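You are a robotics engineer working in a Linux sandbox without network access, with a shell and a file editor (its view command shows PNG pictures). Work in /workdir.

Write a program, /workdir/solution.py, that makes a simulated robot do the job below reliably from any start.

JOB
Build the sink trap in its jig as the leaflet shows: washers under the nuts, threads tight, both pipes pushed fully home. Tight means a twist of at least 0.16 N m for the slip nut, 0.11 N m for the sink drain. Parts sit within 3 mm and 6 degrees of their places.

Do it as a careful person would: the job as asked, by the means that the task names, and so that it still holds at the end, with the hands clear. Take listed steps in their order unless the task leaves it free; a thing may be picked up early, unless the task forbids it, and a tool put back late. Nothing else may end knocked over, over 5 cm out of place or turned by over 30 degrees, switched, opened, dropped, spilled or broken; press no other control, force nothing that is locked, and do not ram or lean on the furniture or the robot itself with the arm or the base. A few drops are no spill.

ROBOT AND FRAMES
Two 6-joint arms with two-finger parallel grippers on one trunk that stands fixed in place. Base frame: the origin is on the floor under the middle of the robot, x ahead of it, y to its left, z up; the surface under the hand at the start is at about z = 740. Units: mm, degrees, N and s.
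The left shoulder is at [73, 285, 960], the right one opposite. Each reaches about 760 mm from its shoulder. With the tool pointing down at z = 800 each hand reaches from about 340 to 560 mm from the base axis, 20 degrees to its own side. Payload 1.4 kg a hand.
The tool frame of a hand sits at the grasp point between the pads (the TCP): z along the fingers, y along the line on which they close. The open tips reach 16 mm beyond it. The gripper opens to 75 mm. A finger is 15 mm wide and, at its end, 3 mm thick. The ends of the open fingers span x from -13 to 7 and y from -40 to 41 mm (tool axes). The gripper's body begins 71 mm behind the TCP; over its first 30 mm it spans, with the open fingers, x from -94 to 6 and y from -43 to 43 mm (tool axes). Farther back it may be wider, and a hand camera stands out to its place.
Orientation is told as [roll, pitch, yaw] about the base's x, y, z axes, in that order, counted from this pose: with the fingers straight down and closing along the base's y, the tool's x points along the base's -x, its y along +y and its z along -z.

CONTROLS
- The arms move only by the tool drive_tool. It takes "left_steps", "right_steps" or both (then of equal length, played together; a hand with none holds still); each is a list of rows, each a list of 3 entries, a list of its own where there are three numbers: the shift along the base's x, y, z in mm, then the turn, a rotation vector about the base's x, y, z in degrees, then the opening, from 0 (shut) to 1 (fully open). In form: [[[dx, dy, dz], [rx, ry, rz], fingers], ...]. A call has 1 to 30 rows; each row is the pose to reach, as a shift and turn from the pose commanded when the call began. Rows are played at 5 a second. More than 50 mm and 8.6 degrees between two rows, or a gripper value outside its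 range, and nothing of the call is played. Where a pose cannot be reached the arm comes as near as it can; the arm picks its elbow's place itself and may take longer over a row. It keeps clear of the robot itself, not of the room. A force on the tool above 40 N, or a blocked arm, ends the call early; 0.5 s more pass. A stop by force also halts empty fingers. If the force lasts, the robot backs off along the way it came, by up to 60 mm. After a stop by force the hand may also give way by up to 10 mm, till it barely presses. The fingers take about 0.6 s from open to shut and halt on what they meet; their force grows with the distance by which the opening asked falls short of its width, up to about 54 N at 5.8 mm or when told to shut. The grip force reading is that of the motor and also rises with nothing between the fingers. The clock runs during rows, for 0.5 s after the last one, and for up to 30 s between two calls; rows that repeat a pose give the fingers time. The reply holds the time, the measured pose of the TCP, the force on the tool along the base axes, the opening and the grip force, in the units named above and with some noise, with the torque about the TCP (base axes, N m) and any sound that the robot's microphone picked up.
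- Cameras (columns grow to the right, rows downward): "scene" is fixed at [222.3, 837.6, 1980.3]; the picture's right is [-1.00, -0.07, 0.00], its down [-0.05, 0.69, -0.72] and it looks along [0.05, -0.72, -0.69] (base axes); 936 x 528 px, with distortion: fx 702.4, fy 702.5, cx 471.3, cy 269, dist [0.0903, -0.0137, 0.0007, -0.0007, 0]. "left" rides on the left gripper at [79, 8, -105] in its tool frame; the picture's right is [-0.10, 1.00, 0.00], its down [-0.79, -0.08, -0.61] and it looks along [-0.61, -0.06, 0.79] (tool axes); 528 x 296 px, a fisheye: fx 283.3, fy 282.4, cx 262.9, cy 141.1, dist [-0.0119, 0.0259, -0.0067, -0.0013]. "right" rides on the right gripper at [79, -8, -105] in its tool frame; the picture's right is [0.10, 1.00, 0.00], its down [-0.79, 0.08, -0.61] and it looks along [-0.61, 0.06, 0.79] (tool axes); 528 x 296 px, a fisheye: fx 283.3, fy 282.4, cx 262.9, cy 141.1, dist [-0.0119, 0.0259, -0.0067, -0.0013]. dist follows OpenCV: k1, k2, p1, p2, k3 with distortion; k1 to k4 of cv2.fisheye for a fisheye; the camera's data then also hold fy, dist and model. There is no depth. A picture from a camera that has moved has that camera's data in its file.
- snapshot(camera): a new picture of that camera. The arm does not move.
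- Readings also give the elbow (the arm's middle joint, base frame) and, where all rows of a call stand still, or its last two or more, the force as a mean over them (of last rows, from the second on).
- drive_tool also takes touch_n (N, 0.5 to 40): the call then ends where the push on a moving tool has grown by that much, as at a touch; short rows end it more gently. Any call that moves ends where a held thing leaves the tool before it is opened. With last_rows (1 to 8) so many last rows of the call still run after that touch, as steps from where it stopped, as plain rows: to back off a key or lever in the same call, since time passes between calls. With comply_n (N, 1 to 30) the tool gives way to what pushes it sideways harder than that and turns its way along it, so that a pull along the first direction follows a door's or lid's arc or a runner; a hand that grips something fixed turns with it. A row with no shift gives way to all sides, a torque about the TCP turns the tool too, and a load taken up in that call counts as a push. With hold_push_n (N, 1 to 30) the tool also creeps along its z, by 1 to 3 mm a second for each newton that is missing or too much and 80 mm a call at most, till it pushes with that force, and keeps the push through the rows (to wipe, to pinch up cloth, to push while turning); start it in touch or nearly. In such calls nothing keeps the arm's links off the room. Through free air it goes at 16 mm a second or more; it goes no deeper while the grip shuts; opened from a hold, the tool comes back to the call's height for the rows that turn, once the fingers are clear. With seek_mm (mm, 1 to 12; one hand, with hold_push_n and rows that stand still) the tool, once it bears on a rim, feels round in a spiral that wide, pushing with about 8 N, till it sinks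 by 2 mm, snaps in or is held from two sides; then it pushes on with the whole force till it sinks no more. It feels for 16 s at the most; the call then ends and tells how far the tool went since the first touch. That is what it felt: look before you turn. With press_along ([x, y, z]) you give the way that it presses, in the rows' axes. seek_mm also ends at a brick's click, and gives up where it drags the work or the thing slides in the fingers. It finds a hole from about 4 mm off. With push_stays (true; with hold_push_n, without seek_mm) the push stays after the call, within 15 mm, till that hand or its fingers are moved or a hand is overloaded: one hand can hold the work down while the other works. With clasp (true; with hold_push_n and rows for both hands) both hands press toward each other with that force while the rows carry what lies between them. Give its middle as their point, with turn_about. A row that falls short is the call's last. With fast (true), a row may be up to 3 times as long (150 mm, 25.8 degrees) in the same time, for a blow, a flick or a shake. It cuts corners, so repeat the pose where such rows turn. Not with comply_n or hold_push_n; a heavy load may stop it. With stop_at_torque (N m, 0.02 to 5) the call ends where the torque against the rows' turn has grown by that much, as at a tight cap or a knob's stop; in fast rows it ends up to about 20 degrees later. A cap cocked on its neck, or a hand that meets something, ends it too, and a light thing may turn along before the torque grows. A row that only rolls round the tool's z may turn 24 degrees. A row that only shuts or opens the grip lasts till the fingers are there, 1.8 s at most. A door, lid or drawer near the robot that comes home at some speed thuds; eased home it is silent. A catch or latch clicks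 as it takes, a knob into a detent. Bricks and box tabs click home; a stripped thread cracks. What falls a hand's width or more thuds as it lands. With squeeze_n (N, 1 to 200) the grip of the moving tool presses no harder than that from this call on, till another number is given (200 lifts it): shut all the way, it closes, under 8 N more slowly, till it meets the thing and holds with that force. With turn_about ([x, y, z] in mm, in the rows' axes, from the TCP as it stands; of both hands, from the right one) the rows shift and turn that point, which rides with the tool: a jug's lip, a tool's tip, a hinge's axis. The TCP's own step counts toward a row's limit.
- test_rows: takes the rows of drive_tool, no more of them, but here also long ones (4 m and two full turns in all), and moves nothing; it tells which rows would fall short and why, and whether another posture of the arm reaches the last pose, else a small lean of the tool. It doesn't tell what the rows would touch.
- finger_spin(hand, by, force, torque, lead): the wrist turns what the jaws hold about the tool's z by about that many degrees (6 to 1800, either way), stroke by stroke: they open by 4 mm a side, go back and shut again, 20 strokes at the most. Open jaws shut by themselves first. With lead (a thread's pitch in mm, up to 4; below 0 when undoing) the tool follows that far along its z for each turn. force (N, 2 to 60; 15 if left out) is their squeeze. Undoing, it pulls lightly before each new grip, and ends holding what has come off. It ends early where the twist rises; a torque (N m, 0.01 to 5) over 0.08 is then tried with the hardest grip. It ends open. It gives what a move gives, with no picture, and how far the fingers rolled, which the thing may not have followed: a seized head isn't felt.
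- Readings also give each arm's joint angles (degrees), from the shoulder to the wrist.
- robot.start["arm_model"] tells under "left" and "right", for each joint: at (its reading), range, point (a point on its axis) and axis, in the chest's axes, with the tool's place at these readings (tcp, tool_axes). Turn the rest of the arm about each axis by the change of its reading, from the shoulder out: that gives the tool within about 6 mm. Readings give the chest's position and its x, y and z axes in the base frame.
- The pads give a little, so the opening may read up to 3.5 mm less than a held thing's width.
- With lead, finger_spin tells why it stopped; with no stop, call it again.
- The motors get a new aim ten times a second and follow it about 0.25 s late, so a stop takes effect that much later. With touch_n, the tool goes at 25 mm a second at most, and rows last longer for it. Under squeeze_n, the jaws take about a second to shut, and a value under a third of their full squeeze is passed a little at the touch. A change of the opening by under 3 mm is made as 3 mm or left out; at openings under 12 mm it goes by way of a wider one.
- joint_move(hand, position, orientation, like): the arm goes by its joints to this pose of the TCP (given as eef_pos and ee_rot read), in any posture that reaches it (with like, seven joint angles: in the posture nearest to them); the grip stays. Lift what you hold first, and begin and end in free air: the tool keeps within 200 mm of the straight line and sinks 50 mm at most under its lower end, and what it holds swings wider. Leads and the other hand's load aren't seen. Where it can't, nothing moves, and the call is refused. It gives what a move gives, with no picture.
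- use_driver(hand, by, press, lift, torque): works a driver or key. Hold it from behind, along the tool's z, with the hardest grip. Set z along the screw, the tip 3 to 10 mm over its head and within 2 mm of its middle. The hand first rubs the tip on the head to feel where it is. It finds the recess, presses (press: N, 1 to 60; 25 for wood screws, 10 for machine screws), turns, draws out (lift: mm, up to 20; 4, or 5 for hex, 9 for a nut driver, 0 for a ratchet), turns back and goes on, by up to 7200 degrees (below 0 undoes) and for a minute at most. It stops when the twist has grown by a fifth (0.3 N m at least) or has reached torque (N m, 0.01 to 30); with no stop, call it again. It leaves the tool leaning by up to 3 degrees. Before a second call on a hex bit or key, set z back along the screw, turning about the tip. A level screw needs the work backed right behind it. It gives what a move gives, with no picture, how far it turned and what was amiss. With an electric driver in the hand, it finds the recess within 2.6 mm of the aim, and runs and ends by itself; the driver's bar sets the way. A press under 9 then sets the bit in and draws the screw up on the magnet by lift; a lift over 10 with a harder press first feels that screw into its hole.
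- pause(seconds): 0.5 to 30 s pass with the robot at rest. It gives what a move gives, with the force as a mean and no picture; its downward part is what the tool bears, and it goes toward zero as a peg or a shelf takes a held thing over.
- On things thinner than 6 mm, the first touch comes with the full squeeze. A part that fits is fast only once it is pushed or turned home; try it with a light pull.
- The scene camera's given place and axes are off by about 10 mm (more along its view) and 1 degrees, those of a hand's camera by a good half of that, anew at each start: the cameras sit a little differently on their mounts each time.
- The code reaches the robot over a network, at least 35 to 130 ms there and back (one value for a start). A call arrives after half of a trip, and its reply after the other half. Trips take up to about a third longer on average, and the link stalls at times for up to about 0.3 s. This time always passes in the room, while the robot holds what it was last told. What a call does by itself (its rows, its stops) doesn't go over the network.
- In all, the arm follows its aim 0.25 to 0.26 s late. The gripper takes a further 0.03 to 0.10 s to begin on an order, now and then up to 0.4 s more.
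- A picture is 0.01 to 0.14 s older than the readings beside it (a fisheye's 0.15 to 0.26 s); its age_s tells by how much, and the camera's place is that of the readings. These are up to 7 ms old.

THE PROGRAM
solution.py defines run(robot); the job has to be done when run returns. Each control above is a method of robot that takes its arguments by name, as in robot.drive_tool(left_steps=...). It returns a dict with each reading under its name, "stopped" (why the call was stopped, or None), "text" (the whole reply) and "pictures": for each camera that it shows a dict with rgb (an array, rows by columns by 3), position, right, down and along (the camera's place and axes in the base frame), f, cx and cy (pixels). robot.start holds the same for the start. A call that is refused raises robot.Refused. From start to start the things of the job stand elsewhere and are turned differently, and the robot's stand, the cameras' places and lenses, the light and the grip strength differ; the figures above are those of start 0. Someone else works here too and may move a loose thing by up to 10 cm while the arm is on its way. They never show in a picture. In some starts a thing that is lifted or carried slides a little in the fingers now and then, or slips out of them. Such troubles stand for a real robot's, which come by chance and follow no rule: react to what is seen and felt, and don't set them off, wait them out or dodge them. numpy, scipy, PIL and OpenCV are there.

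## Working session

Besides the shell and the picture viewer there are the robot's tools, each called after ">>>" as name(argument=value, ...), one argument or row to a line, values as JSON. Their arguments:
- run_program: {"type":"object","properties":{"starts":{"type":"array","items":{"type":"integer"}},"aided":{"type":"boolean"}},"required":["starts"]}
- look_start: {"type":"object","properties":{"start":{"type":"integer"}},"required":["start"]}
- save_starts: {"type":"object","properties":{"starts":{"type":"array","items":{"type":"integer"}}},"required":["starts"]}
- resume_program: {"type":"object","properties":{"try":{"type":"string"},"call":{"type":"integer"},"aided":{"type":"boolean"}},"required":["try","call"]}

Start 0 reads:
time: 0.0
left_eef_pos: [269.7, 0.6, 994.3]
left_ee_rot: [0.6, 0.3, -0.8]
left_contact_force: [-1.2, 1.4, -0.8]
left_torque: [-0.01, 0.0, 0.0]
left_gripper_width: 74.9
left_grip_force: 0.0
left_joint angles: [49.9, 28.7, 0.0, 65.3, 86.6, 90.2, 49.1]
left_elbow: [155.0, 188.1, 1191.9]
right_eef_pos: [156.5, -541.7, 1020.8]
right_ee_rot: [0.1, 0.2, -0.7]
right_contact_force: [-0.1, 0.4, 0.0]
right_torque: [0.0, 0.02, 0.03]
right_gripper_width: 74.9
right_grip_force: 0.0
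right_joint angles: [-59.9, 2.4, 0.0, 92.8, 84.9, 90.1, -59.2]
right_elbow: [76.0, -327.2, 1223.9]
chest position: [0.0, -0.0, 960.0]
chest axes: [[1.0, 0.0002, 0.0], [-0.0002, 1.0, 0.0], [0.0, 0.0, 1.0]]
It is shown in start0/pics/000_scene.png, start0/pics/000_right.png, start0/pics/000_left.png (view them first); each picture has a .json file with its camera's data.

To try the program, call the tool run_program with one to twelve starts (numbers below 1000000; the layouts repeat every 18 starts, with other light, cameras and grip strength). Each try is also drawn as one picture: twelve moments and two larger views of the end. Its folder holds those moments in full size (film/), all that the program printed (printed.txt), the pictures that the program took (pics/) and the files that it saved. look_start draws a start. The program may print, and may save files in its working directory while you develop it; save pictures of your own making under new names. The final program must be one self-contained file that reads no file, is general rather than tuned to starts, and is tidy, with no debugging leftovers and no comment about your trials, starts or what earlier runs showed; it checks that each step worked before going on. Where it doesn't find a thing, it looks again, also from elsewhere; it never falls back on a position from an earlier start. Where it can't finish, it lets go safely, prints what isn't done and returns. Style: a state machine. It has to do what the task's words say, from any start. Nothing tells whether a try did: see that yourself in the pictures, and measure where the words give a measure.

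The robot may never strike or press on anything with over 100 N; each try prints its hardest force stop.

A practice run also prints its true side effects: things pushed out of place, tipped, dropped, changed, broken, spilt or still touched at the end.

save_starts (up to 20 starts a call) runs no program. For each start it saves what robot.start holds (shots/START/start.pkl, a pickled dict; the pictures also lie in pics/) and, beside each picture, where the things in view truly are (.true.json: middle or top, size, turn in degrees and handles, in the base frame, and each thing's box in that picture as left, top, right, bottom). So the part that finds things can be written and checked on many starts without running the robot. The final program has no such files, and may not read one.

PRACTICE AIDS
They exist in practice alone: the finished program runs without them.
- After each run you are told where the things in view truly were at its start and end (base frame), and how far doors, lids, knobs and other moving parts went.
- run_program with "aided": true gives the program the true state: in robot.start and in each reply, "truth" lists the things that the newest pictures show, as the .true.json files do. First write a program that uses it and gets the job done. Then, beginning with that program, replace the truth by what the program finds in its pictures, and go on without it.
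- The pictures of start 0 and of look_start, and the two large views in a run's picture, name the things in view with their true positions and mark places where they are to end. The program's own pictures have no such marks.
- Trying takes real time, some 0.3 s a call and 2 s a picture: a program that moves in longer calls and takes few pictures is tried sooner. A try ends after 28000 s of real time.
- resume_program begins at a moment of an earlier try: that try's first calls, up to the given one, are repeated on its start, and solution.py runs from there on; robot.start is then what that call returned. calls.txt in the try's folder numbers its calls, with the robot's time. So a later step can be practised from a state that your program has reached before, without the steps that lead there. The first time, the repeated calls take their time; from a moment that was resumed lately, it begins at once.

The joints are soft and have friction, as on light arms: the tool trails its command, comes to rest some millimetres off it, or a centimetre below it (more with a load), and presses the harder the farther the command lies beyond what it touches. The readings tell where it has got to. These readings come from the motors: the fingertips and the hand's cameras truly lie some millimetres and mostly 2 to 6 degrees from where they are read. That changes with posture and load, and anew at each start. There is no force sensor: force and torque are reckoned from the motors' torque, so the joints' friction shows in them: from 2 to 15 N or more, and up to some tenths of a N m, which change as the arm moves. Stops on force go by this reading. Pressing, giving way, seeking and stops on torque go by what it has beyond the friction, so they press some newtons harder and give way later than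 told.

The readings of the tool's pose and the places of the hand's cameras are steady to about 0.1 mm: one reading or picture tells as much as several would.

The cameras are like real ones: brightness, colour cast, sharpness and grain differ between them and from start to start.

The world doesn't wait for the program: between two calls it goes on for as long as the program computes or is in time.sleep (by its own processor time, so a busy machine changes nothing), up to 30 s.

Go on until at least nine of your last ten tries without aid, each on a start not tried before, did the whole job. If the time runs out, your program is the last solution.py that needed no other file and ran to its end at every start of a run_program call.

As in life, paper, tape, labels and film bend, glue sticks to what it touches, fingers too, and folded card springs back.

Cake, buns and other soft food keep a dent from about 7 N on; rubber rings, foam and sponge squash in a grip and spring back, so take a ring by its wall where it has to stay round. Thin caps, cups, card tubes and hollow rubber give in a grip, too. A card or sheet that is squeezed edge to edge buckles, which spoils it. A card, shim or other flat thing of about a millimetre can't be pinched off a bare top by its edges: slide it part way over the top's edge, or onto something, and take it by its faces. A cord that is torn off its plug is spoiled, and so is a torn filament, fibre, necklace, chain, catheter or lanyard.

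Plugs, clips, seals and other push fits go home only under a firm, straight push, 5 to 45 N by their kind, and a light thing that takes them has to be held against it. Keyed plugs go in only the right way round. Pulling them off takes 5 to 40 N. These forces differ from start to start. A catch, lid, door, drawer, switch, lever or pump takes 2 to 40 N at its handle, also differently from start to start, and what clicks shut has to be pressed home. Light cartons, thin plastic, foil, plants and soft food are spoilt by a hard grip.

```bash
cd /workdir; ls -laR . | head -50; cat start0/pics/*.json; python3 -V; nproc; free -g
```

```text
.:
total 16
drwxr-xr-x  4 agent agent 4096 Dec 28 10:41 .
drwxr-xr-x 22 root  root  4096 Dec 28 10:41 ..
drwxr-xr-x  2 agent agent 4096 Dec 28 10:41 pics
drwxr-xr-x  3 agent agent 4096 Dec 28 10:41 start0

./pics:
total 8
drwxr-xr-x 2 agent agent 4096 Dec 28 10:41 .
drwxr-xr-x 4 agent agent 4096 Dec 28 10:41 ..

./start0:
total 12
drwxr-xr-x 3 agent agent 4096 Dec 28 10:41 .
drwxr-xr-x 4 agent agent 4096 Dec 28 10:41 ..
drwxr-xr-x 2 agent agent 4096 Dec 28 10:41 pics

./start0/pics:
total 1336
drwxr-xr-x 2 agent agent   4096 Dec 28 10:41 .
drwxr-xr-x 3 agent agent   4096 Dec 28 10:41 ..
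-rw-r--r-- 1 agent agent    270 Jan  1  1970 000_left.json
-rw-r--r-- 1 agent agent 280115 Jan  1  1970 000_left.png
-rw-r--r-- 1 agent agent    272 Jan  1  1970 000_right.json
-rw-r--r-- 1 agent agent 230353 Jan  1  1970 000_right.png
-rw-r--r-- 1 agent agent    276 Jan  1  1970 000_scene.json
-rw-r--r-- 1 agent agent 829421 Jan  1  1970 000_scene.png
{"position": [191.1, 9.2, 1099.0], "right": [0.1111, 0.9938, 0.0114], "down": [0.788, -0.095, 0.6083], "along": [0.6055, -0.0587, -0.7937], "f": 283.3, "cx": 262.9, "cy": 141.1, "fy": 282.4, "dist": [-0.0119, 0.0259, -0.0067, -0.0013], "model": "fisheye", "age_s": 0.23}{"position": [78.0, -549.0, 1126.2], "right": [-0.0855, 0.9963, 0.0032], "down": [0.7893, 0.0657, 0.6104], "along": [0.608, 0.0547, -0.792], "f": 283.3, "cx": 262.9, "cy": 141.1, "fy": 282.4, "dist": [-0.0119, 0.0259, -0.0067, -0.0013], "model": "fisheye", "age_s": 0.245}{"position": [222.3, 837.6, 1980.3], "right": [-0.9977, -0.0675, 0.0], "down": [-0.0469, 0.6926, -0.7198], "along": [0.0486, -0.7182, -0.6942], "f": 702.4, "cx": 471.3, "cy": 269.0, "fy": 702.5, "dist": [0.0903, -0.0137, 0.0007, -0.0007, 0], "model": "radial", "age_s": 0.104}Python 3.13.15
2
               total        used        free      shared  buff/cache   available
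Mem:               3           0           3           0           0           3
Swap:              0           0           0
```

View /workdir/start0/pics/000_scene.png

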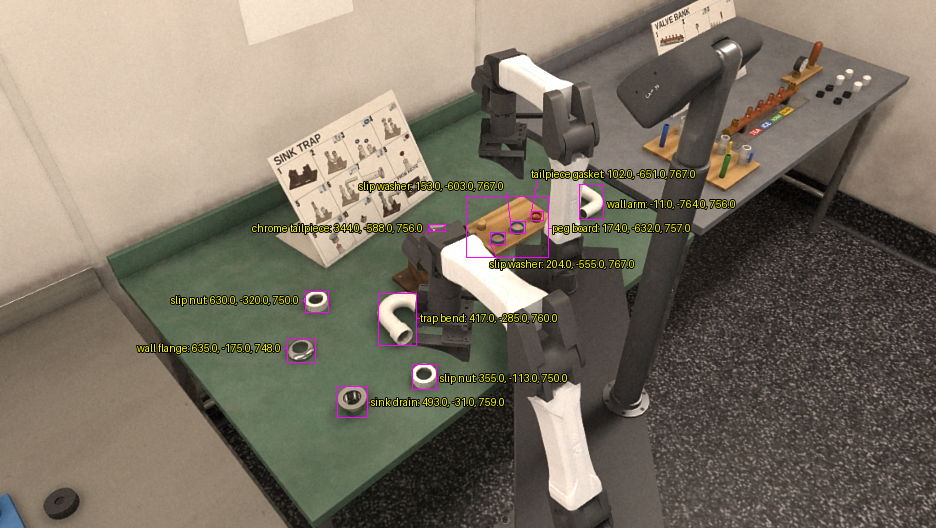

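View /workdir/start0/pics/000_right.png

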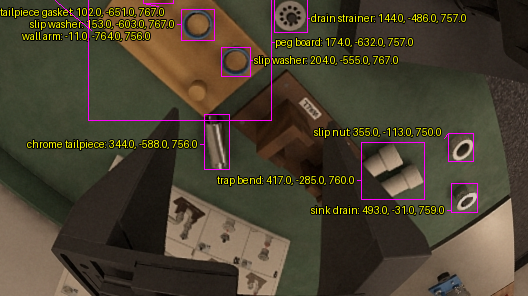

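View /workdir/start0/pics/000_left.png

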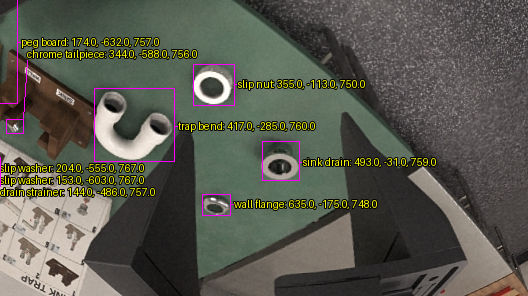

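>>> save_starts(
  starts=[0,1,2,3,4,5,6,7,8,9,10,11,12,13,14,15,16,17],
)

```text
shots/0: start.pkl, pics/000_scene.true.json, pics/000_right.true.json, pics/000_left.true.json
shots/1: start.pkl, pics/000_scene.true.json, pics/000_right.true.json, pics/000_left.true.json
shots/2: start.pkl, pics/000_scene.true.json, pics/000_right.true.json, pics/000_left.true.json
shots/3: start.pkl, pics/000_scene.true.json, pics/000_right.true.json, pics/000_left.true.json
shots/4: start.pkl, pics/000_scene.true.json, pics/000_right.true.json, pics/000_left.true.json
shots/5: start.pkl, pics/000_scene.true.json, pics/000_right.true.json, pics/000_left.true.json
shots/6: start.pkl, pics/000_scene.true.json, pics/000_right.true.json, pics/000_left.true.json
shots/7: start.pkl, pics/000_scene.true.json, pics/000_right.true.json, pics/000_left.true.json
shots/8: start.pkl, pics/000_scene.true.json, pics/000_right.true.json, pics/000_left.true.json
shots/9: start.pkl, pics/000_scene.true.json, pics/000_right.true.json, pics/000_left.true.json
shots/10: start.pkl, pics/000_scene.true.json, pics/000_right.true.json, pics/000_left.true.json
shots/11: start.pkl, pics/000_scene.true.json, pics/000_right.true.json, pics/000_left.true.json
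shots/12: start.pkl, pics/000_scene.true.json, pics/000_right.true.json, pics/000_left.true.json
shots/13: start.pkl, pics/000_scene.true.json, pics/000_right.true.json, pics/000_left.true.json
shots/14: start.pkl, pics/000_scene.true.json, pics/000_right.true.json, pics/000_left.true.json
shots/15: start.pkl, pics/000_scene.true.json, pics/000_right.true.json, pics/000_left.true.json
shots/16: start.pkl, pics/000_scene.true.json, pics/000_right.true.json, pics/000_left.true.json
shots/17: start.pkl, pics/000_scene.true.json, pics/000_right.true.json, pics/000_left.true.json
```

>>> look_start(
  start=1,
)

```text
time: 0.0
left_eef_pos: [311.2, 112.0, 993.2]
left_ee_rot: [-0.6, 0.2, -0.9]
left_contact_force: [-0.8, 0.0, -0.4]
left_torque: [-0.06, -0.02, 0.02]
left_gripper_width: 75.0
left_grip_force: 0.0
left_joint angles: [32.3, 17.3, 0.0, 81.7, 80.9, 89.4, 31.4]
left_elbow: [142.9, 247.0, 1211.8]
right_eef_pos: [256.3, -470.1, 989.7]
right_ee_rot: [-0.2, 0.5, -0.7]
right_contact_force: [0.2, 0.3, 0.0]
right_torque: [-0.01, 0.03, -0.01]
right_gripper_width: 75.0
right_grip_force: 0.0
right_joint angles: [-35.2, 5.2, 0.0, 97.0, 78.1, 90.4, -34.5]
right_elbow: [96.0, -325.0, 1222.8]
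chest position: [-0.0, 0.1, 960.0]
chest axes: [[1.0, -0.0002, 0.0], [0.0002, 1.0, 0.0], [0.0, 0.0, 1.0]]
pictures: runs/002_start1/pics/000_scene.png, runs/002_start1/pics/000_right.png, runs/002_start1/pics/000_left.png
```

```bash
cd /workdir; ls -R shots/0 runs; cat shots/0/pics/000_scene.true.json; echo; cat shots/0/pics/000_left.true.json; echo; python3 -c "
import pickle,pprint
d=pickle.load(open('shots/0/start.pkl','rb'))
for k,v in d.items():
    if k=='pictures':
        for c,p in v.items(): print(c,{a:(b if a!='rgb' else b.shape) for a,b in p.items()})
    else: print(k); pprint.pprint(v)
"; pip list 2>/dev/null
```

```text
runs:
002_start1

runs/002_start1:
pics

runs/002_start1/pics:
000_left.json
000_left.png
000_right.json
000_right.png
000_scene.json
000_scene.png

shots/0:
pics
start.pkl

shots/0/pics:
000_left.json
000_left.png
000_left.true.json
000_right.json
000_right.png
000_right.true.json
000_scene.json
000_scene.png
000_scene.true.json
{"time_s": 0.0, "things": [{"name": "trap bend", "centre": [417.0, -285.0, 760.0], "size": [123.0, 43.0, 130.0], "yaw": -140.0, "tilt": 87, "foot_top_z": [734.0, 786.0], "box": [378, 293, 416, 345]}, {"name": "slip washer", "centre": [204.0, -555.0, 767.0], "size": [38.0, 38.0, 10.0], "yaw": -137.0, "tilt": 0, "foot_top_z": [762.0, 772.0], "box": [490, 232, 505, 244]}, {"name": "slip washer", "centre": [153.0, -603.0, 767.0], "size": [38.0, 38.0, 10.0], "yaw": -137.0, "tilt": 0, "foot_top_z": [762.0, 772.0], "box": [510, 221, 525, 233]}, {"name": "wall flange", "centre": [635.0, -175.0, 748.0], "size": [58.0, 58.0, 16.0], "yaw": -111.0, "tilt": 0, "foot_top_z": [740.0, 756.0], "box": [287, 339, 315, 362]}, {"name": "tailpiece gasket", "centre": [102.0, -651.0, 767.0], "size": [32.0, 32.0, 10.0], "yaw": -137.0, "tilt":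 0, "foot_top_z": [762.0, 772.0], "box": [531, 211, 543, 220]}, {"name": "drain strainer", "centre": [144.0, -486.0, 757.0], "size": [42.0, 42.0, 34.0], "yaw": 79.0, "tilt": 0, "foot_top_z": [740.0, 774.0]}, {"name": "slip nut", "centre": [355.0, -113.0, 750.0], "size": [52.0, 52.0, 20.0], "yaw": 49.0, "tilt": 0, "foot_top_z": [740.0, 760.0], "box": [412, 364, 436, 389]}, {"name": "slip nut", "centre": [630.0, -320.0, 750.0], "size": [52.0, 52.0, 20.0], "yaw": 127.0, "tilt": 0, "foot_top_z": [740.0, 760.0], "box": [305, 291, 328, 312]}, {"name": "chrome tailpiece", "centre": [344.0, -588.0, 756.0], "size": [32.0, 32.0, 85.0], "yaw": 3.0, "tilt": 90, "foot_top_z": [740.0, 772.0], "box": [429, 224, 445, 231]}, {"name": "wall arm", "centre": [-11.0, -764.0, 756.0], "size": [171.0, 32.0, 91.0], "yaw": -47.0, "tilt": 90, "foot_top_z": [740.0, 772.0], "box": [579, 184, 603, 219]}, {"name": "sink drain", "centre": [493.0, -31.0, 759.0], "size": [58.0, 58.0, 39.0], "yaw": 52.0, "tilt": 0, "foot_top_z": [740.0, 779.0], "box": [337, 386, 367, 417]}, {"name": "peg board", "centre": [174.0, -632.0, 757.0], "size": [220.0, 135.0, 34.0], "yaw": -137.0, "tilt": 0, "foot_top_z": [740.0, 774.0], "box": [466, 196, 548, 257]}]}
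{"time_s": 0.0, "things": [{"name": "trap bend", "centre": [417.0, -285.0, 760.0], "size": [123.0, 43.0, 130.0], "yaw": -140.0, "tilt": 87, "foot_top_z": [734.0, 786.0], "box": [94, 88, 174, 161]}, {"name": "slip washer", "centre": [204.0, -555.0, 767.0], "size": [38.0, 38.0, 10.0], "yaw": -137.0, "tilt": 0, "foot_top_z": [762.0, 772.0], "box": [-29, 41, -9, 68]}, {"name": "slip washer", "centre": [153.0, -603.0, 767.0], "size": [38.0, 38.0, 10.0], "yaw": -137.0, "tilt": 0, "foot_top_z": [762.0, 772.0], "box": [-49, 23, -28, 52]}, {"name": "wall flange", "centre": [635.0, -175.0, 748.0], "size": [58.0, 58.0, 16.0], "yaw": -111.0, "tilt": 0, "foot_top_z": [740.0, 756.0], "box": [202, 194, 230, 215]}, {"name": "tailpiece gasket", "centre": [102.0, -651.0, 767.0], "size": [32.0, 32.0, 10.0], "yaw": -137.0, "tilt": 0, "foot_top_z": [762.0, 772.0]}, {"name": "drain strainer", "centre": [144.0, -486.0, 757.0], "size": [42.0, 42.0, 34.0], "yaw": 79.0, "tilt": 0, "foot_top_z": [740.0, 774.0], "box": [-9, 20, -3, 25]}, {"name": "slip nut", "centre": [355.0, -113.0, 750.0], "size": [52.0, 52.0, 20.0], "yaw": 49.0, "tilt": 0, "foot_top_z": [740.0, 760.0], "box": [193, 64, 234, 105]}, {"name": "slip nut", "centre": [630.0, -320.0, 750.0], "size": [52.0, 52.0, 20.0], "yaw": 127.0, "tilt": 0, "foot_top_z": [740.0, 760.0]}, {"name": "chrome tailpiece", "centre": [344.0, -588.0, 756.0], "size": [32.0, 32.0, 85.0], "yaw": 3.0, "tilt": 90, "foot_top_z": [740.0, 772.0], "box": [6, 119, 23, 133]}, {"name": "wall arm", "centre": [-11.0, -764.0, 756.0], "size": [171.0, 32.0, 91.0], "yaw": -47.0, "tilt": 90, "foot_top_z": [740.0, 772.0]}, {"name": "sink drain", "centre": [493.0, -31.0, 759.0], "size": [58.0, 58.0, 39.0], "yaw": 52.0, "tilt": 0, "foot_top_z": [740.0, 779.0], "box": [262, 141, 299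, 180]}, {"name": "peg board", "centre": [174.0, -632.0, 757.0], "size": [220.0, 135.0, 34.0], "yaw": -137.0, "tilt": 0, "foot_top_z": [740.0, 774.0], "box": [-60, -10, 17, 103]}]}
stopped
None
text
('time: 0.0\n'
 'left_eef_pos: [269.7, 0.6, 994.3]\n'
 'left_ee_rot: [0.6, 0.3, -0.8]\n'
 'left_contact_force: [-1.2, 1.4, -0.8]\n'
 'left_torque: [-0.01, 0.0, 0.0]\n'
 'left_gripper_width: 74.9\n'
 'left_grip_force: 0.0\n'
 'left_joint angles: [49.9, 28.7, 0.0, 65.3, 86.6, 90.2, 49.1]\n'
 'left_elbow: [155.0, 188.1, 1191.9]\n'
 'right_eef_pos: [156.5, -541.7, 1020.8]\n'
 'right_ee_rot: [0.1, 0.2, -0.7]\n'
 'right_contact_force: [-0.1, 0.4, 0.0]\n'
 'right_torque: [0.0, 0.02, 0.03]\n'
 'right_gripper_width: 74.9\n'
 'right_grip_force: 0.0\n'
 'right_joint angles: [-59.9, 2.4, 0.0, 92.8, 84.9, 90.1, -59.2]\n'
 'right_elbow: [76.0, -327.2, 1223.9]\n'
 'chest position: [0.0, -0.0, 960.0]\n'
 'chest axes: [[1.0, 0.0002, 0.0], [-0.0002, 1.0, 0.0], [0.0, 0.0, 1.0]]')
time
0.0
left_eef_pos
[269.7, 0.6, 994.3]
left_ee_rot
[0.6, 0.3, -0.8]
left_contact_force
[-1.2, 1.4, -0.8]
left_torque
[-0.01, 0.0, 0.0]
left_gripper_width
74.9
left_grip_force
0.0
left_joint angles
[49.9, 28.7, 0.0, 65.3, 86.6, 90.2, 49.1]
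left_elbow
[155.0, 188.1, 1191.9]
right_eef_pos
[156.5, -541.7, 1020.8]
right_ee_rot
[0.1, 0.2, -0.7]
right_contact_force
[-0.1, 0.4, 0.0]
right_torque
[0.0, 0.02, 0.03]
right_gripper_width
74.9
right_grip_force
0.0
right_joint angles
[-59.9, 2.4, 0.0, 92.8, 84.9, 90.1, -59.2]
right_elbow
[76.0, -327.2, 1223.9]
chest position
[0.0, -0.0, 960.0]
chest axes
[[1.0, 0.0002, 0.0], [-0.0002, 1.0, 0.0], [0.0, 0.0, 1.0]]
scene {'position': array([ 222.3,  837.6, 1980.3]), 'right': array([-0.9977, -0.0675,  0.    ]), 'down': array([-0.0469,  0.6926, -0.7198]), 'along': array([ 0.0486, -0.7182, -0.6942]), 'f': 702.4, 'cx': 471.3, 'cy': 269.0, 'fy': 702.5, 'dist': array([ 0.0903, -0.0137,  0.0007, -0.0007,  0.    ]), 'model': 'radial', 'age_s': 0.104, 'rgb': (528, 936, 3)}
right {'position': array([  78. , -549. , 1126.2]), 'right': array([-0.0855,  0.9963,  0.0032]), 'down': array([0.7893, 0.0657, 0.6104]), 'along': array([ 0.608 ,  0.0547, -0.792 ]), 'f': 283.3, 'cx': 262.9, 'cy': 141.1, 'fy': 282.4, 'dist': array([-0.0119,  0.0259, -0.0067, -0.0013]), 'model': 'fisheye', 'age_s': 0.245, 'rgb': (296, 528, 3)}
left {'position': array([ 191.1,    9.2, 1099. ]), 'right': array([0.1111, 0.9938, 0.0114]), 'down': array([ 0.788 , -0.095 ,  0.6083]), 'along': array([ 0.6055, -0.0587, -0.7937]), 'f': 283.3, 'cx': 262.9, 'cy': 141.1, 'fy': 282.4, 'dist': array([-0.0119,  0.0259, -0.0067, -0.0013]), 'model': 'fisheye', 'age_s': 0.23, 'rgb': (296, 528, 3)}
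arm_model
{'left': {'at': [49.85, 28.7, 0.0, 65.28, 86.64, 90.2, 49.06],
          'axis': [[0.0, 0.0, -1.0],
                   [0.7644, 0.6448, 0.0],
                   [0.0, 0.0, 0.0],
                   [0.7644, 0.6448, 0.0],
                   [0.7644, 0.6448, 0.0],
                   [0.6447, -0.7643, -0.0108],
                   [0.0043, -0.0104, 0.9999]],
          'point': [[60.0, 300.0, -40.9],
                    [72.9, 284.7, 0.0],
                    [72.9, 284.7, 0.0],
                    [154.6, 187.8, 231.6],
                    [314.9, -2.2, 274.4],
                    [339.8, -31.8, 200.0],
                    [314.2, -1.2, 165.2]],
          'range': [[-148.0, 173.0],
                    [-88.0, 118.0],
                    [0.0, 0.0],
                    [2.0, 175.0],
                    [-88.0, 88.0],
                    [2.0, 178.0],
                    [-118.0, 118.0]],
          'slides': [False, False, False, False, False, False, False],
          'tcp': [269.7, 0.8, 34.4],
          'tool_axes': [[-0.9999, 0.0139, 0.0045],
                        [0.0139, 0.9999, 0.0104],
                        [-0.0043, 0.0104, -0.9999]]},
 'right': {'at': [-59.85, 2.44, 0.0, 92.84, 84.9, 90.11, -59.17],
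           'axis': [[0.0, 0.0, 1.0],
                    [0.8647, 0.5022, 0.0],
                    [0.0, 0.0, 0.0],
                    [0.8647, 0.5022, 0.0],
                    [0.8647, 0.5022, 0.0],
                    [-0.5022, 0.8647, 0.003],
                    [-0.0032, 0.0017, -1.0]],
           'point': [[60.0, -300.0, -40.9],
                     [70.1, -317.3, 0.0],
                     [70.1, -317.3, 0.0],
                     [75.7, -327.0, 263.8],
                     [201.0, -542.7, 301.0],
                     [220.7, -576.7, 226.9],
                     [200.7, -542.5, 191.7]],
           'range': [[-148.0, 173.0],
                     [-88.0, 118.0],
                     [0.0, 0.0],
                     [2.0, 175.0],
                     [-88.0, 88.0],
                     [2.0, 178.0],
                     [-118.0, 118.0]],
           'slides': [False, False, False, False, False, False, False],
           'tcp': [156.3, -541.7, 60.8],
           'tool_axes': [[-0.9999, 0.0119, 0.0032],
                         [0.0119, 0.9999, 0.0016],
                         [-0.0032, 0.0017, -1.0]]}}
```

View /workdir/runs/002_start1/pics/000_scene.png

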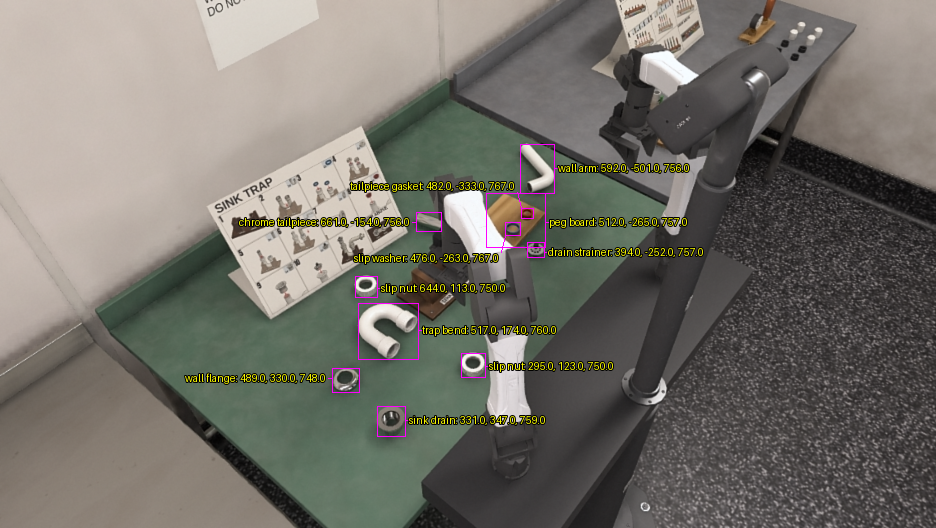

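```bash
cd /workdir; mkdir -p dev; cat > dev/ov.py <<'E'
import json,pickle,numpy as np,cv2
for s in range(18):
    th={}
    for c in ['scene','left','right']:
        for t in json.load(open(f'shots/{s}/pics/000_{c}.true.json'))['things']:
            th[(t['name'],tuple(t['centre']))]=t
    d=pickle.load(open(f'shots/{s}/start.pkl','rb'))
    print('start',s,d['left_eef_pos'],d['right_eef_pos'],d['pictures']['scene']['position'],d['pictures']['scene']['along'],d['chest position'])
    for k in sorted(th):
        t=th[k]; print('   ',t['name'],t['centre'],t['size'],t['yaw'],t['tilt'],t['foot_top_z'],{a:b for a,b in t.items() if a not in('name','centre','size','yaw','tilt','foot_top_z','box')})
ims=[cv2.imread(f'shots/{s}/pics/000_scene.png') for s in range(18)]
for k in range(3):
    g=ims[6*k:6*k+6]
    cv2.imwrite(f'dev/ov{k}.png',np.vstack([np.hstack(g[2*i:2*i+2]) for i in range(3)]))
E
python3 dev/ov.py | head -130
```

```text
start 0 [269.7, 0.6, 994.3] [156.5, -541.7, 1020.8] [ 222.3  837.6 1980.3] [ 0.0486 -0.7182 -0.6942] [0.0, -0.0, 960.0]
    chrome tailpiece [344.0, -588.0, 756.0] [32.0, 32.0, 85.0] 3.0 90 [740.0, 772.0] {}
    drain strainer [144.0, -486.0, 757.0] [42.0, 42.0, 34.0] 79.0 0 [740.0, 774.0] {}
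    peg board [174.0, -632.0, 757.0] [220.0, 135.0, 34.0] -137.0 0 [740.0, 774.0] {}
    sink drain [493.0, -31.0, 759.0] [58.0, 58.0, 39.0] 52.0 0 [740.0, 779.0] {}
    slip nut [355.0, -113.0, 750.0] [52.0, 52.0, 20.0] 49.0 0 [740.0, 760.0] {}
    slip nut [630.0, -320.0, 750.0] [52.0, 52.0, 20.0] 127.0 0 [740.0, 760.0] {}
    slip washer [153.0, -603.0, 767.0] [38.0, 38.0, 10.0] -137.0 0 [762.0, 772.0] {}
    slip washer [204.0, -555.0, 767.0] [38.0, 38.0, 10.0] -137.0 0 [762.0, 772.0] {}
    tailpiece gasket [102.0, -651.0, 767.0] [32.0, 32.0, 10.0] -137.0 0 [762.0, 772.0] {}
    trap bend [417.0, -285.0, 760.0] [123.0, 43.0, 130.0] -140.0 87 [734.0, 786.0] {}
    wall arm [-11.0, -764.0, 756.0] [171.0, 32.0, 91.0] -47.0 90 [740.0, 772.0] {}
    wall flange [635.0, -175.0, 748.0] [58.0, 58.0, 16.0] -111.0 0 [740.0, 756.0] {}
start 1 [311.2, 112.0, 993.2] [256.3, -470.1, 989.7] [-263.3  825.4 2088.5] [ 0.4184 -0.4916 -0.7638] [-0.0, 0.1, 960.0]
    chrome tailpiece [661.0, -154.0, 756.0] [32.0, 32.0, 85.0] -165.0 90 [740.0, 772.0] {}
    drain strainer [394.0, -252.0, 757.0] [42.0, 42.0, 34.0] 10.0 0 [740.0, 774.0] {}
    peg board [512.0, -265.0, 757.0] [220.0, 135.0, 34.0] -85.0 0 [740.0, 774.0] {}
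    sink drain [331.0, 347.0, 759.0] [58.0, 58.0, 39.0] -101.0 0 [740.0, 779.0] {}
    slip nut [295.0, 123.0, 750.0] [52.0, 52.0, 20.0] -59.0 0 [740.0, 760.0] {}
    slip nut [644.0, 113.0, 750.0] [52.0, 52.0, 20.0] 88.0 0 [740.0, 760.0] {}
    slip washer [471.0, -193.0, 767.0] [38.0, 38.0, 10.0] -85.0 0 [762.0, 772.0] {}
    slip washer [476.0, -263.0, 767.0] [38.0, 38.0, 10.0] -85.0 0 [762.0, 772.0] {}
    tailpiece gasket [482.0, -333.0, 767.0] [32.0, 32.0, 10.0] -85.0 0 [762.0, 772.0] {}
    trap bend [517.0, 174.0, 760.0] [123.0, 43.0, 130.0] -90.0 87 [734.0, 786.0] {}
    wall arm [592.0, -501.0, 756.0] [171.0, 32.0, 91.0] -23.0 90 [740.0, 772.0] {}
    wall flange [489.0, 330.0, 748.0] [58.0, 58.0, 16.0] -113.0 0 [740.0, 756.0] {}
start 2 [238.6, 494.0, 988.5] [281.4, -430.5, 988.1] [-1308.5   399.2  2158.6] [ 0.8101 -0.1328 -0.5711] [0.0, 0.1, 960.0]
    chrome tailpiece [421.0, -256.0, 770.0] [32.0, 32.0, 85.0] 168.0 90 [754.0, 786.0] {}
    drain strainer [622.0, 54.0, 757.0] [42.0, 42.0, 34.0] 138.0 0 [740.0, 774.0] {}
    peg board [400.0, -167.0, 757.0] [220.0, 135.0, 34.0] -103.0 0 [740.0, 774.0] {}
    sink drain [724.0, 393.0, 759.0] [58.0, 58.0, 39.0] 127.0 0 [740.0, 779.0] {}
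    slip nut [417.0, 575.0, 750.0] [52.0, 52.0, 20.0] -92.0 0 [740.0, 760.0] {}
    slip nut [485.0, 388.0, 750.0] [52.0, 52.0, 20.0] -85.0 0 [740.0, 760.0] {}
    slip washer [367.0, -154.0, 767.0] [38.0, 38.0, 10.0] -103.0 0 [762.0, 772.0] {}
    slip washer [383.0, -86.0, 767.0] [38.0, 38.0, 10.0] -103.0 0 [762.0, 772.0] {}
    tailpiece gasket [351.0, -222.0, 767.0] [32.0, 32.0, 10.0] -103.0 0 [762.0, 772.0] {}
    trap bend [585.0, 273.0, 760.0] [123.0, 43.0, 130.0] -93.0 87 [734.0, 786.0] {}
    wall arm [493.0, -395.0, 756.0] [171.0, 32.0, 91.0] -5.0 90 [740.0, 772.0] {}
    wall flange [596.0, 476.0, 748.0] [58.0, 58.0, 16.0] -172.0 0 [740.0, 756.0] {}
start 3 [253.3, 472.8, 988.5] [270.7, -451.3, 988.2] [ -94.1  976.8 2193.9] [ 0.2946 -0.5389 -0.7892] [0.1, -0.1, 959.9]
    chrome tailpiece [613.0, -283.0, 756.0] [32.0, 32.0, 85.0] 68.0 90 [740.0, 772.0] {}
    drain strainer [650.0, -163.0, 757.0] [42.0, 42.0, 34.0] -48.0 0 [740.0, 774.0] {}
    peg board [407.0, -192.0, 757.0] [220.0, 135.0, 34.0] -110.0 0 [740.0, 774.0] {}
    sink drain [591.0, 356.0, 759.0] [58.0, 58.0, 39.0] -114.0 0 [740.0, 779.0] {}
    slip nut [326.0, 272.0, 750.0] [52.0, 52.0, 20.0] 149.0 0 [740.0, 760.0] {}
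    slip nut [370.0, 443.0, 750.0] [52.0, 52.0, 20.0] 153.0 0 [740.0, 760.0] {}
    slip washer [375.0, -175.0, 767.0] [38.0, 38.0, 10.0] -110.0 0 [762.0, 772.0] {}
    slip washer [400.0, -109.0, 767.0] [38.0, 38.0, 10.0] -110.0 0 [762.0, 772.0] {}
    tailpiece gasket [351.0, -241.0, 767.0] [32.0, 32.0, 10.0] -110.0 0 [762.0, 772.0] {}
    trap bend [462.0, 214.0, 760.0] [123.0, 43.0, 130.0] -86.0 87 [734.0, 786.0] {}
    wall arm [467.0, -449.0, 756.0] [171.0, 32.0, 91.0] -23.0 90 [740.0, 772.0] {}
    wall flange [515.0, 473.0, 748.0] [58.0, 58.0, 16.0] 51.0 0 [740.0, 756.0] {}
start 4 [336.7, 268.2, 991.2] [295.6, -405.3, 989.4] [  32.4    1.7 1480.8] [ 0.5478  0.0118 -0.8365] [0.1, 0.0, 960.0]
    chrome tailpiece [640.0, 131.0, 756.0] [32.0, 32.0, 85.0] 165.0 90 [740.0, 772.0] {}
    drain strainer [606.0, -209.0, 757.0] [42.0, 42.0, 34.0] 178.0 0 [740.0, 774.0] {}
    peg board [472.0, -177.0, 757.0] [220.0, 135.0, 34.0] -98.0 0 [740.0, 774.0] {}
    sink drain [606.0, 433.0, 759.0] [58.0, 58.0, 39.0] -42.0 0 [740.0, 779.0] {}
    slip nut [515.0, 454.0, 750.0] [52.0, 52.0, 20.0] -87.0 0 [740.0, 760.0] {}
    slip nut [533.0, 554.0, 750.0] [52.0, 52.0, 20.0] 168.0 0 [740.0, 760.0] {}
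    slip washer [438.0, -167.0, 767.0] [38.0, 38.0, 10.0] -98.0 0 [762.0, 772.0] {}
    slip washer [448.0, -98.0, 767.0] [38.0, 38.0, 10.0] -98.0 0 [762.0, 772.0] {}
    tailpiece gasket [428.0, -236.0, 767.0] [32.0, 32.0, 10.0] -98.0 0 [762.0, 772.0] {}
    trap bend [439.0, 243.0, 760.0] [123.0, 43.0, 130.0] -82.0 87 [734.0, 786.0] {}
    wall arm [462.0, -400.0, 756.0] [171.0, 32.0, 91.0] 20.0 90 [740.0, 772.0] {}
    wall flange [410.0, 603.0, 748.0] [58.0, 58.0, 16.0] 153.0 0 [740.0, 756.0] {}
start 5 [262.5, 463.1, 989.0] [263.1, -463.6, 988.7] [  41.7   17.4 1494.2] [ 0.6619  0.1309 -0.7381] [0.1, -0.0, 960.2]
    chrome tailpiece [539.0, -493.0, 756.0] [32.0, 32.0, 85.0] 175.0 90 [740.0, 772.0] {}
    drain strainer [512.0, 24.0, 769.0] [42.0, 42.0, 34.0] -24.0 0 [752.0, 786.0] {}
    peg board [471.0, -232.0, 757.0] [220.0, 135.0, 34.0] -93.0 0 [740.0, 774.0] {}
    sink drain [391.0, 289.0, 759.0] [58.0, 58.0, 39.0] 141.0 0 [740.0, 779.0] {}
    slip nut [503.0, 489.0, 750.0] [52.0, 52.0, 20.0] -14.0 0 [740.0, 760.0] {}
    slip nut [513.0, 372.0, 750.0] [52.0, 52.0, 20.0] 176.0 0 [740.0, 760.0] {}
    slip washer [436.0, -225.0, 767.0] [38.0, 38.0, 10.0] -93.0 0 [762.0, 772.0] {}
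    slip washer [440.0, -155.0, 767.0] [38.0, 38.0, 10.0] -93.0 0 [762.0, 772.0] {}
    tailpiece gasket [432.0, -295.0, 767.0] [32.0, 32.0, 10.0] -93.0 0 [762.0, 772.0] {}
    trap bend [640.0, 215.0, 760.0] [123.0, 43.0, 130.0] -91.0 87 [734.0, 786.0] {}
    wall arm [584.0, -411.0, 756.0] [171.0, 32.0, 91.0] 0.0 90 [740.0, 772.0] {}
    wall flange [714.0, 398.0, 748.0] [58.0, 58.0, 16.0] 102.0 0 [740.0, 756.0] {}
start 6 [272.6, 450.5, 989.1] [254.1, -477.6, 988.2] [  22.4   16.5 1473. ] [ 0.4452  0.1071 -0.889 ] [-0.1, -0.1, 960.0]
    chrome tailpiece [647.0, -283.0, 756.0] [32.0, 32.0, 85.0] 30.0 90 [740.0, 772.0] {}
    drain strainer [428.0, -112.0, 757.0] [42.0, 42.0, 34.0] -35.0 0 [740.0, 774.0] {}
    peg board [498.0, -275.0, 757.0] [220.0, 135.0, 34.0] -84.0 0 [740.0, 774.0] {}
    sink drain [536.0, 346.0, 759.0] [58.0, 58.0, 39.0] -26.0 0 [740.0, 779.0] {}
    slip nut [403.0, 147.0, 750.0] [52.0, 52.0, 20.0] 138.0 0 [740.0, 760.0] {}
    slip nut [692.0, 245.0, 750.0] [52.0, 52.0, 20.0] -176.0 0 [740.0, 760.0] {}
    slip washer [456.0, -204.0, 767.0] [38.0, 38.0, 10.0] -84.0 0 [762.0, 772.0] {}
    slip washer [463.0, -273.0, 767.0] [38.0, 38.0, 10.0] -84.0 0 [762.0, 772.0] {}
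    tailpiece gasket [470.0, -343.0, 767.0] [32.0, 32.0, 10.0] -84.0 0 [762.0, 772.0] {}
    trap bend [535.0, 215.0, 760.0] [123.0, 43.0, 130.0] -101.0 87 [734.0, 786.0] {}
    wall arm [608.0, -491.0, 756.0] [171.0, 32.0, 91.0] -21.0 90 [740.0, 772.0] {}
    wall flange [687.0, 375.0, 748.0] [58.0, 58.0, 16.0] 91.0 0 [740.0, 756.0] {}
start 7 [244.9, 484.2, 988.3] [277.8, -440.9, 990.4] [-1085.2   918.6  2327.1] [ 0.6708 -0.3771 -0.6386] [-0.1, -0.0, 960.0]
    chrome tailpiece [658.0, -102.0, 756.0] [32.0, 32.0, 85.0] 16.0 90 [740.0, 772.0] {}
    drain strainer [585.0, -36.0, 762.0] [42.0, 42.0, 34.0] 41.0 38 [731.0, 793.0] {}
    peg board [498.0, -177.0, 757.0] [220.0, 135.0, 34.0] -91.0 0 [740.0, 774.0] {}
    sink drain [703.0, 486.0, 759.0] [58.0, 58.0, 39.0] 118.0 0 [740.0, 779.0] {}
    slip nut [418.0, 102.0, 750.0] [52.0, 52.0, 20.0] 33.0 0 [740.0, 760.0] {}
    slip nut [612.0, 270.0, 750.0] [52.0, 52.0, 20.0] 45.0 0 [740.0, 760.0] {}
    slip washer [463.0, -171.0, 767.0] [38.0, 38.0, 10.0] -91.0 0 [762.0, 772.0] {}
    slip washer [464.0, -101.0, 767.0] [38.0, 38.0, 10.0] -91.0 0 [762.0, 772.0] {}
    tailpiece gasket [462.0, -241.0, 767.0] [32.0, 32.0, 10.0] -91.0 0 [762.0, 772.0] {}
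    trap bend [442.0, 244.0, 760.0] [123.0, 43.0, 130.0] -107.0 87 [734.0, 786.0] {}
    wall arm [552.0, -378.0, 756.0] [171.0, 32.0, 91.0] -7.0 90 [740.0, 772.0] {}
    wall flange [434.0, 539.0, 748.0] [58.0, 58.0, 16.0] 73.0 0 [740.0, 756.0] {}
start 8 [283.9, 424.6, 990.2] [313.8, -238.1, 991.8] [  30.4   -1.9 1478.7] [ 0.5245 -0.0126 -0.8513] [-0.1, 0.2, 960.2]
    chrome tailpiece [394.0, -447.0, 756.0] [32.0, 32.0, 85.0] 101.0 90 [736.0, 776.0] {}
    drain strainer [490.0, -220.0, 771.0] [42.0, 42.0, 34.0] 7.0 0 [754.0, 788.0] {}
    peg board [449.0, -275.0, 757.0] [220.0, 135.0, 34.0] -62.0 0 [740.0, 774.0] {}
    sink drain [706.0, 239.0, 759.0] [58.0, 58.0, 39.0] -55.0 0 [740.0, 779.0] {}
    slip nut [307.0, 158.0, 750.0] [52.0, 52.0, 20.0] 122.0 0 [740.0, 760.0] {}
    slip nut [519.0, 295.0, 750.0] [52.0, 52.0, 20.0] -47.0 0 [740.0, 760.0] {}
    slip washer [383.0, -226.0, 767.0] [38.0, 38.0, 10.0] -62.0 0 [762.0, 772.0] {}
    slip washer [416.0, -287.0, 767.0] [38.0, 38.0, 10.0] -62.0 0 [762.0, 772.0] {}
    tailpiece gasket [449.0, -349.0, 767.0] [32.0, 32.0, 10.0] -62.0 0 [762.0, 772.0] {}
    trap bend [551.0, 113.0, 760.0] [123.0, 43.0, 130.0] -89.0 87 [734.0, 786.0] {}
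    wall arm [724.0, -448.0, 756.0] [171.0, 32.0, 91.0] -30.0 90 [740.0, 772.0] {}
    wall flange [676.0, 403.0, 748.0] [58.0, 58.0, 16.0] 130.0 0 [740.0, 756.0] {}
start 9 [304.1, 387.3, 990.5] [195.3, -518.9, 991.0] [  37.7   -3.3 1486.8] [ 0.6081 -0.0239 -0.7935] [-0.2, -0.0, 959.8]
    chrome tailpiece [452.0, -199.0, 768.0] [32.0, 32.0, 85.0] -3.0 90 [752.0, 784.0] {}
    drain strainer [427.0, -301.0, 757.0] [42.0, 42.0, 34.0] 78.0 0 [740.0, 774.0] {}
    peg board [491.0, -470.0, 757.0] [220.0, 135.0, 34.0] -99.0 0 [740.0, 774.0] {}
    sink drain [750.0, 72.0, 759.0] [58.0, 58.0, 39.0] -91.0 0 [740.0, 779.0] {}
    slip nut [582.0, 127.0, 750.0] [52.0, 52.0, 20.0] 66.0 0 [740.0, 760.0] {}
    slip nut [663.0, 40.0, 750.0] [52.0, 52.0, 20.0] 142.0 0 [740.0, 760.0] {}
    slip washer [457.0, -460.0, 767.0] [38.0, 38.0, 10.0] -99.0 0 [762.0, 772.0] {}
    slip washer [468.0, -390.0, 767.0] [38.0, 38.0, 10.0] -99.0 0 [762.0, 772.0] {}
    tailpiece gasket [446.0, -529.0, 767.0] [32.0, 32.0, 10.0] -99.0 0 [762.0, 772.0] {}
    trap bend [459.0, -20.0, 760.0] [123.0, 43.0, 130.0] -92.0 87 [734.0, 786.0] {}
    wall arm [477.0, -684.0, 756.0] [171.0, 32.0, 91.0] -15.0 90 [740.0, 772.0] {}
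    wall flange [482.0, 249.0, 748.0] [58.0, 58.0, 16.0] 103.0 0 [740.0, 756.0] {}Exception ignored on flushing sys.stdout:
BrokenPipeError: [Errno 32] Broken pipe
```

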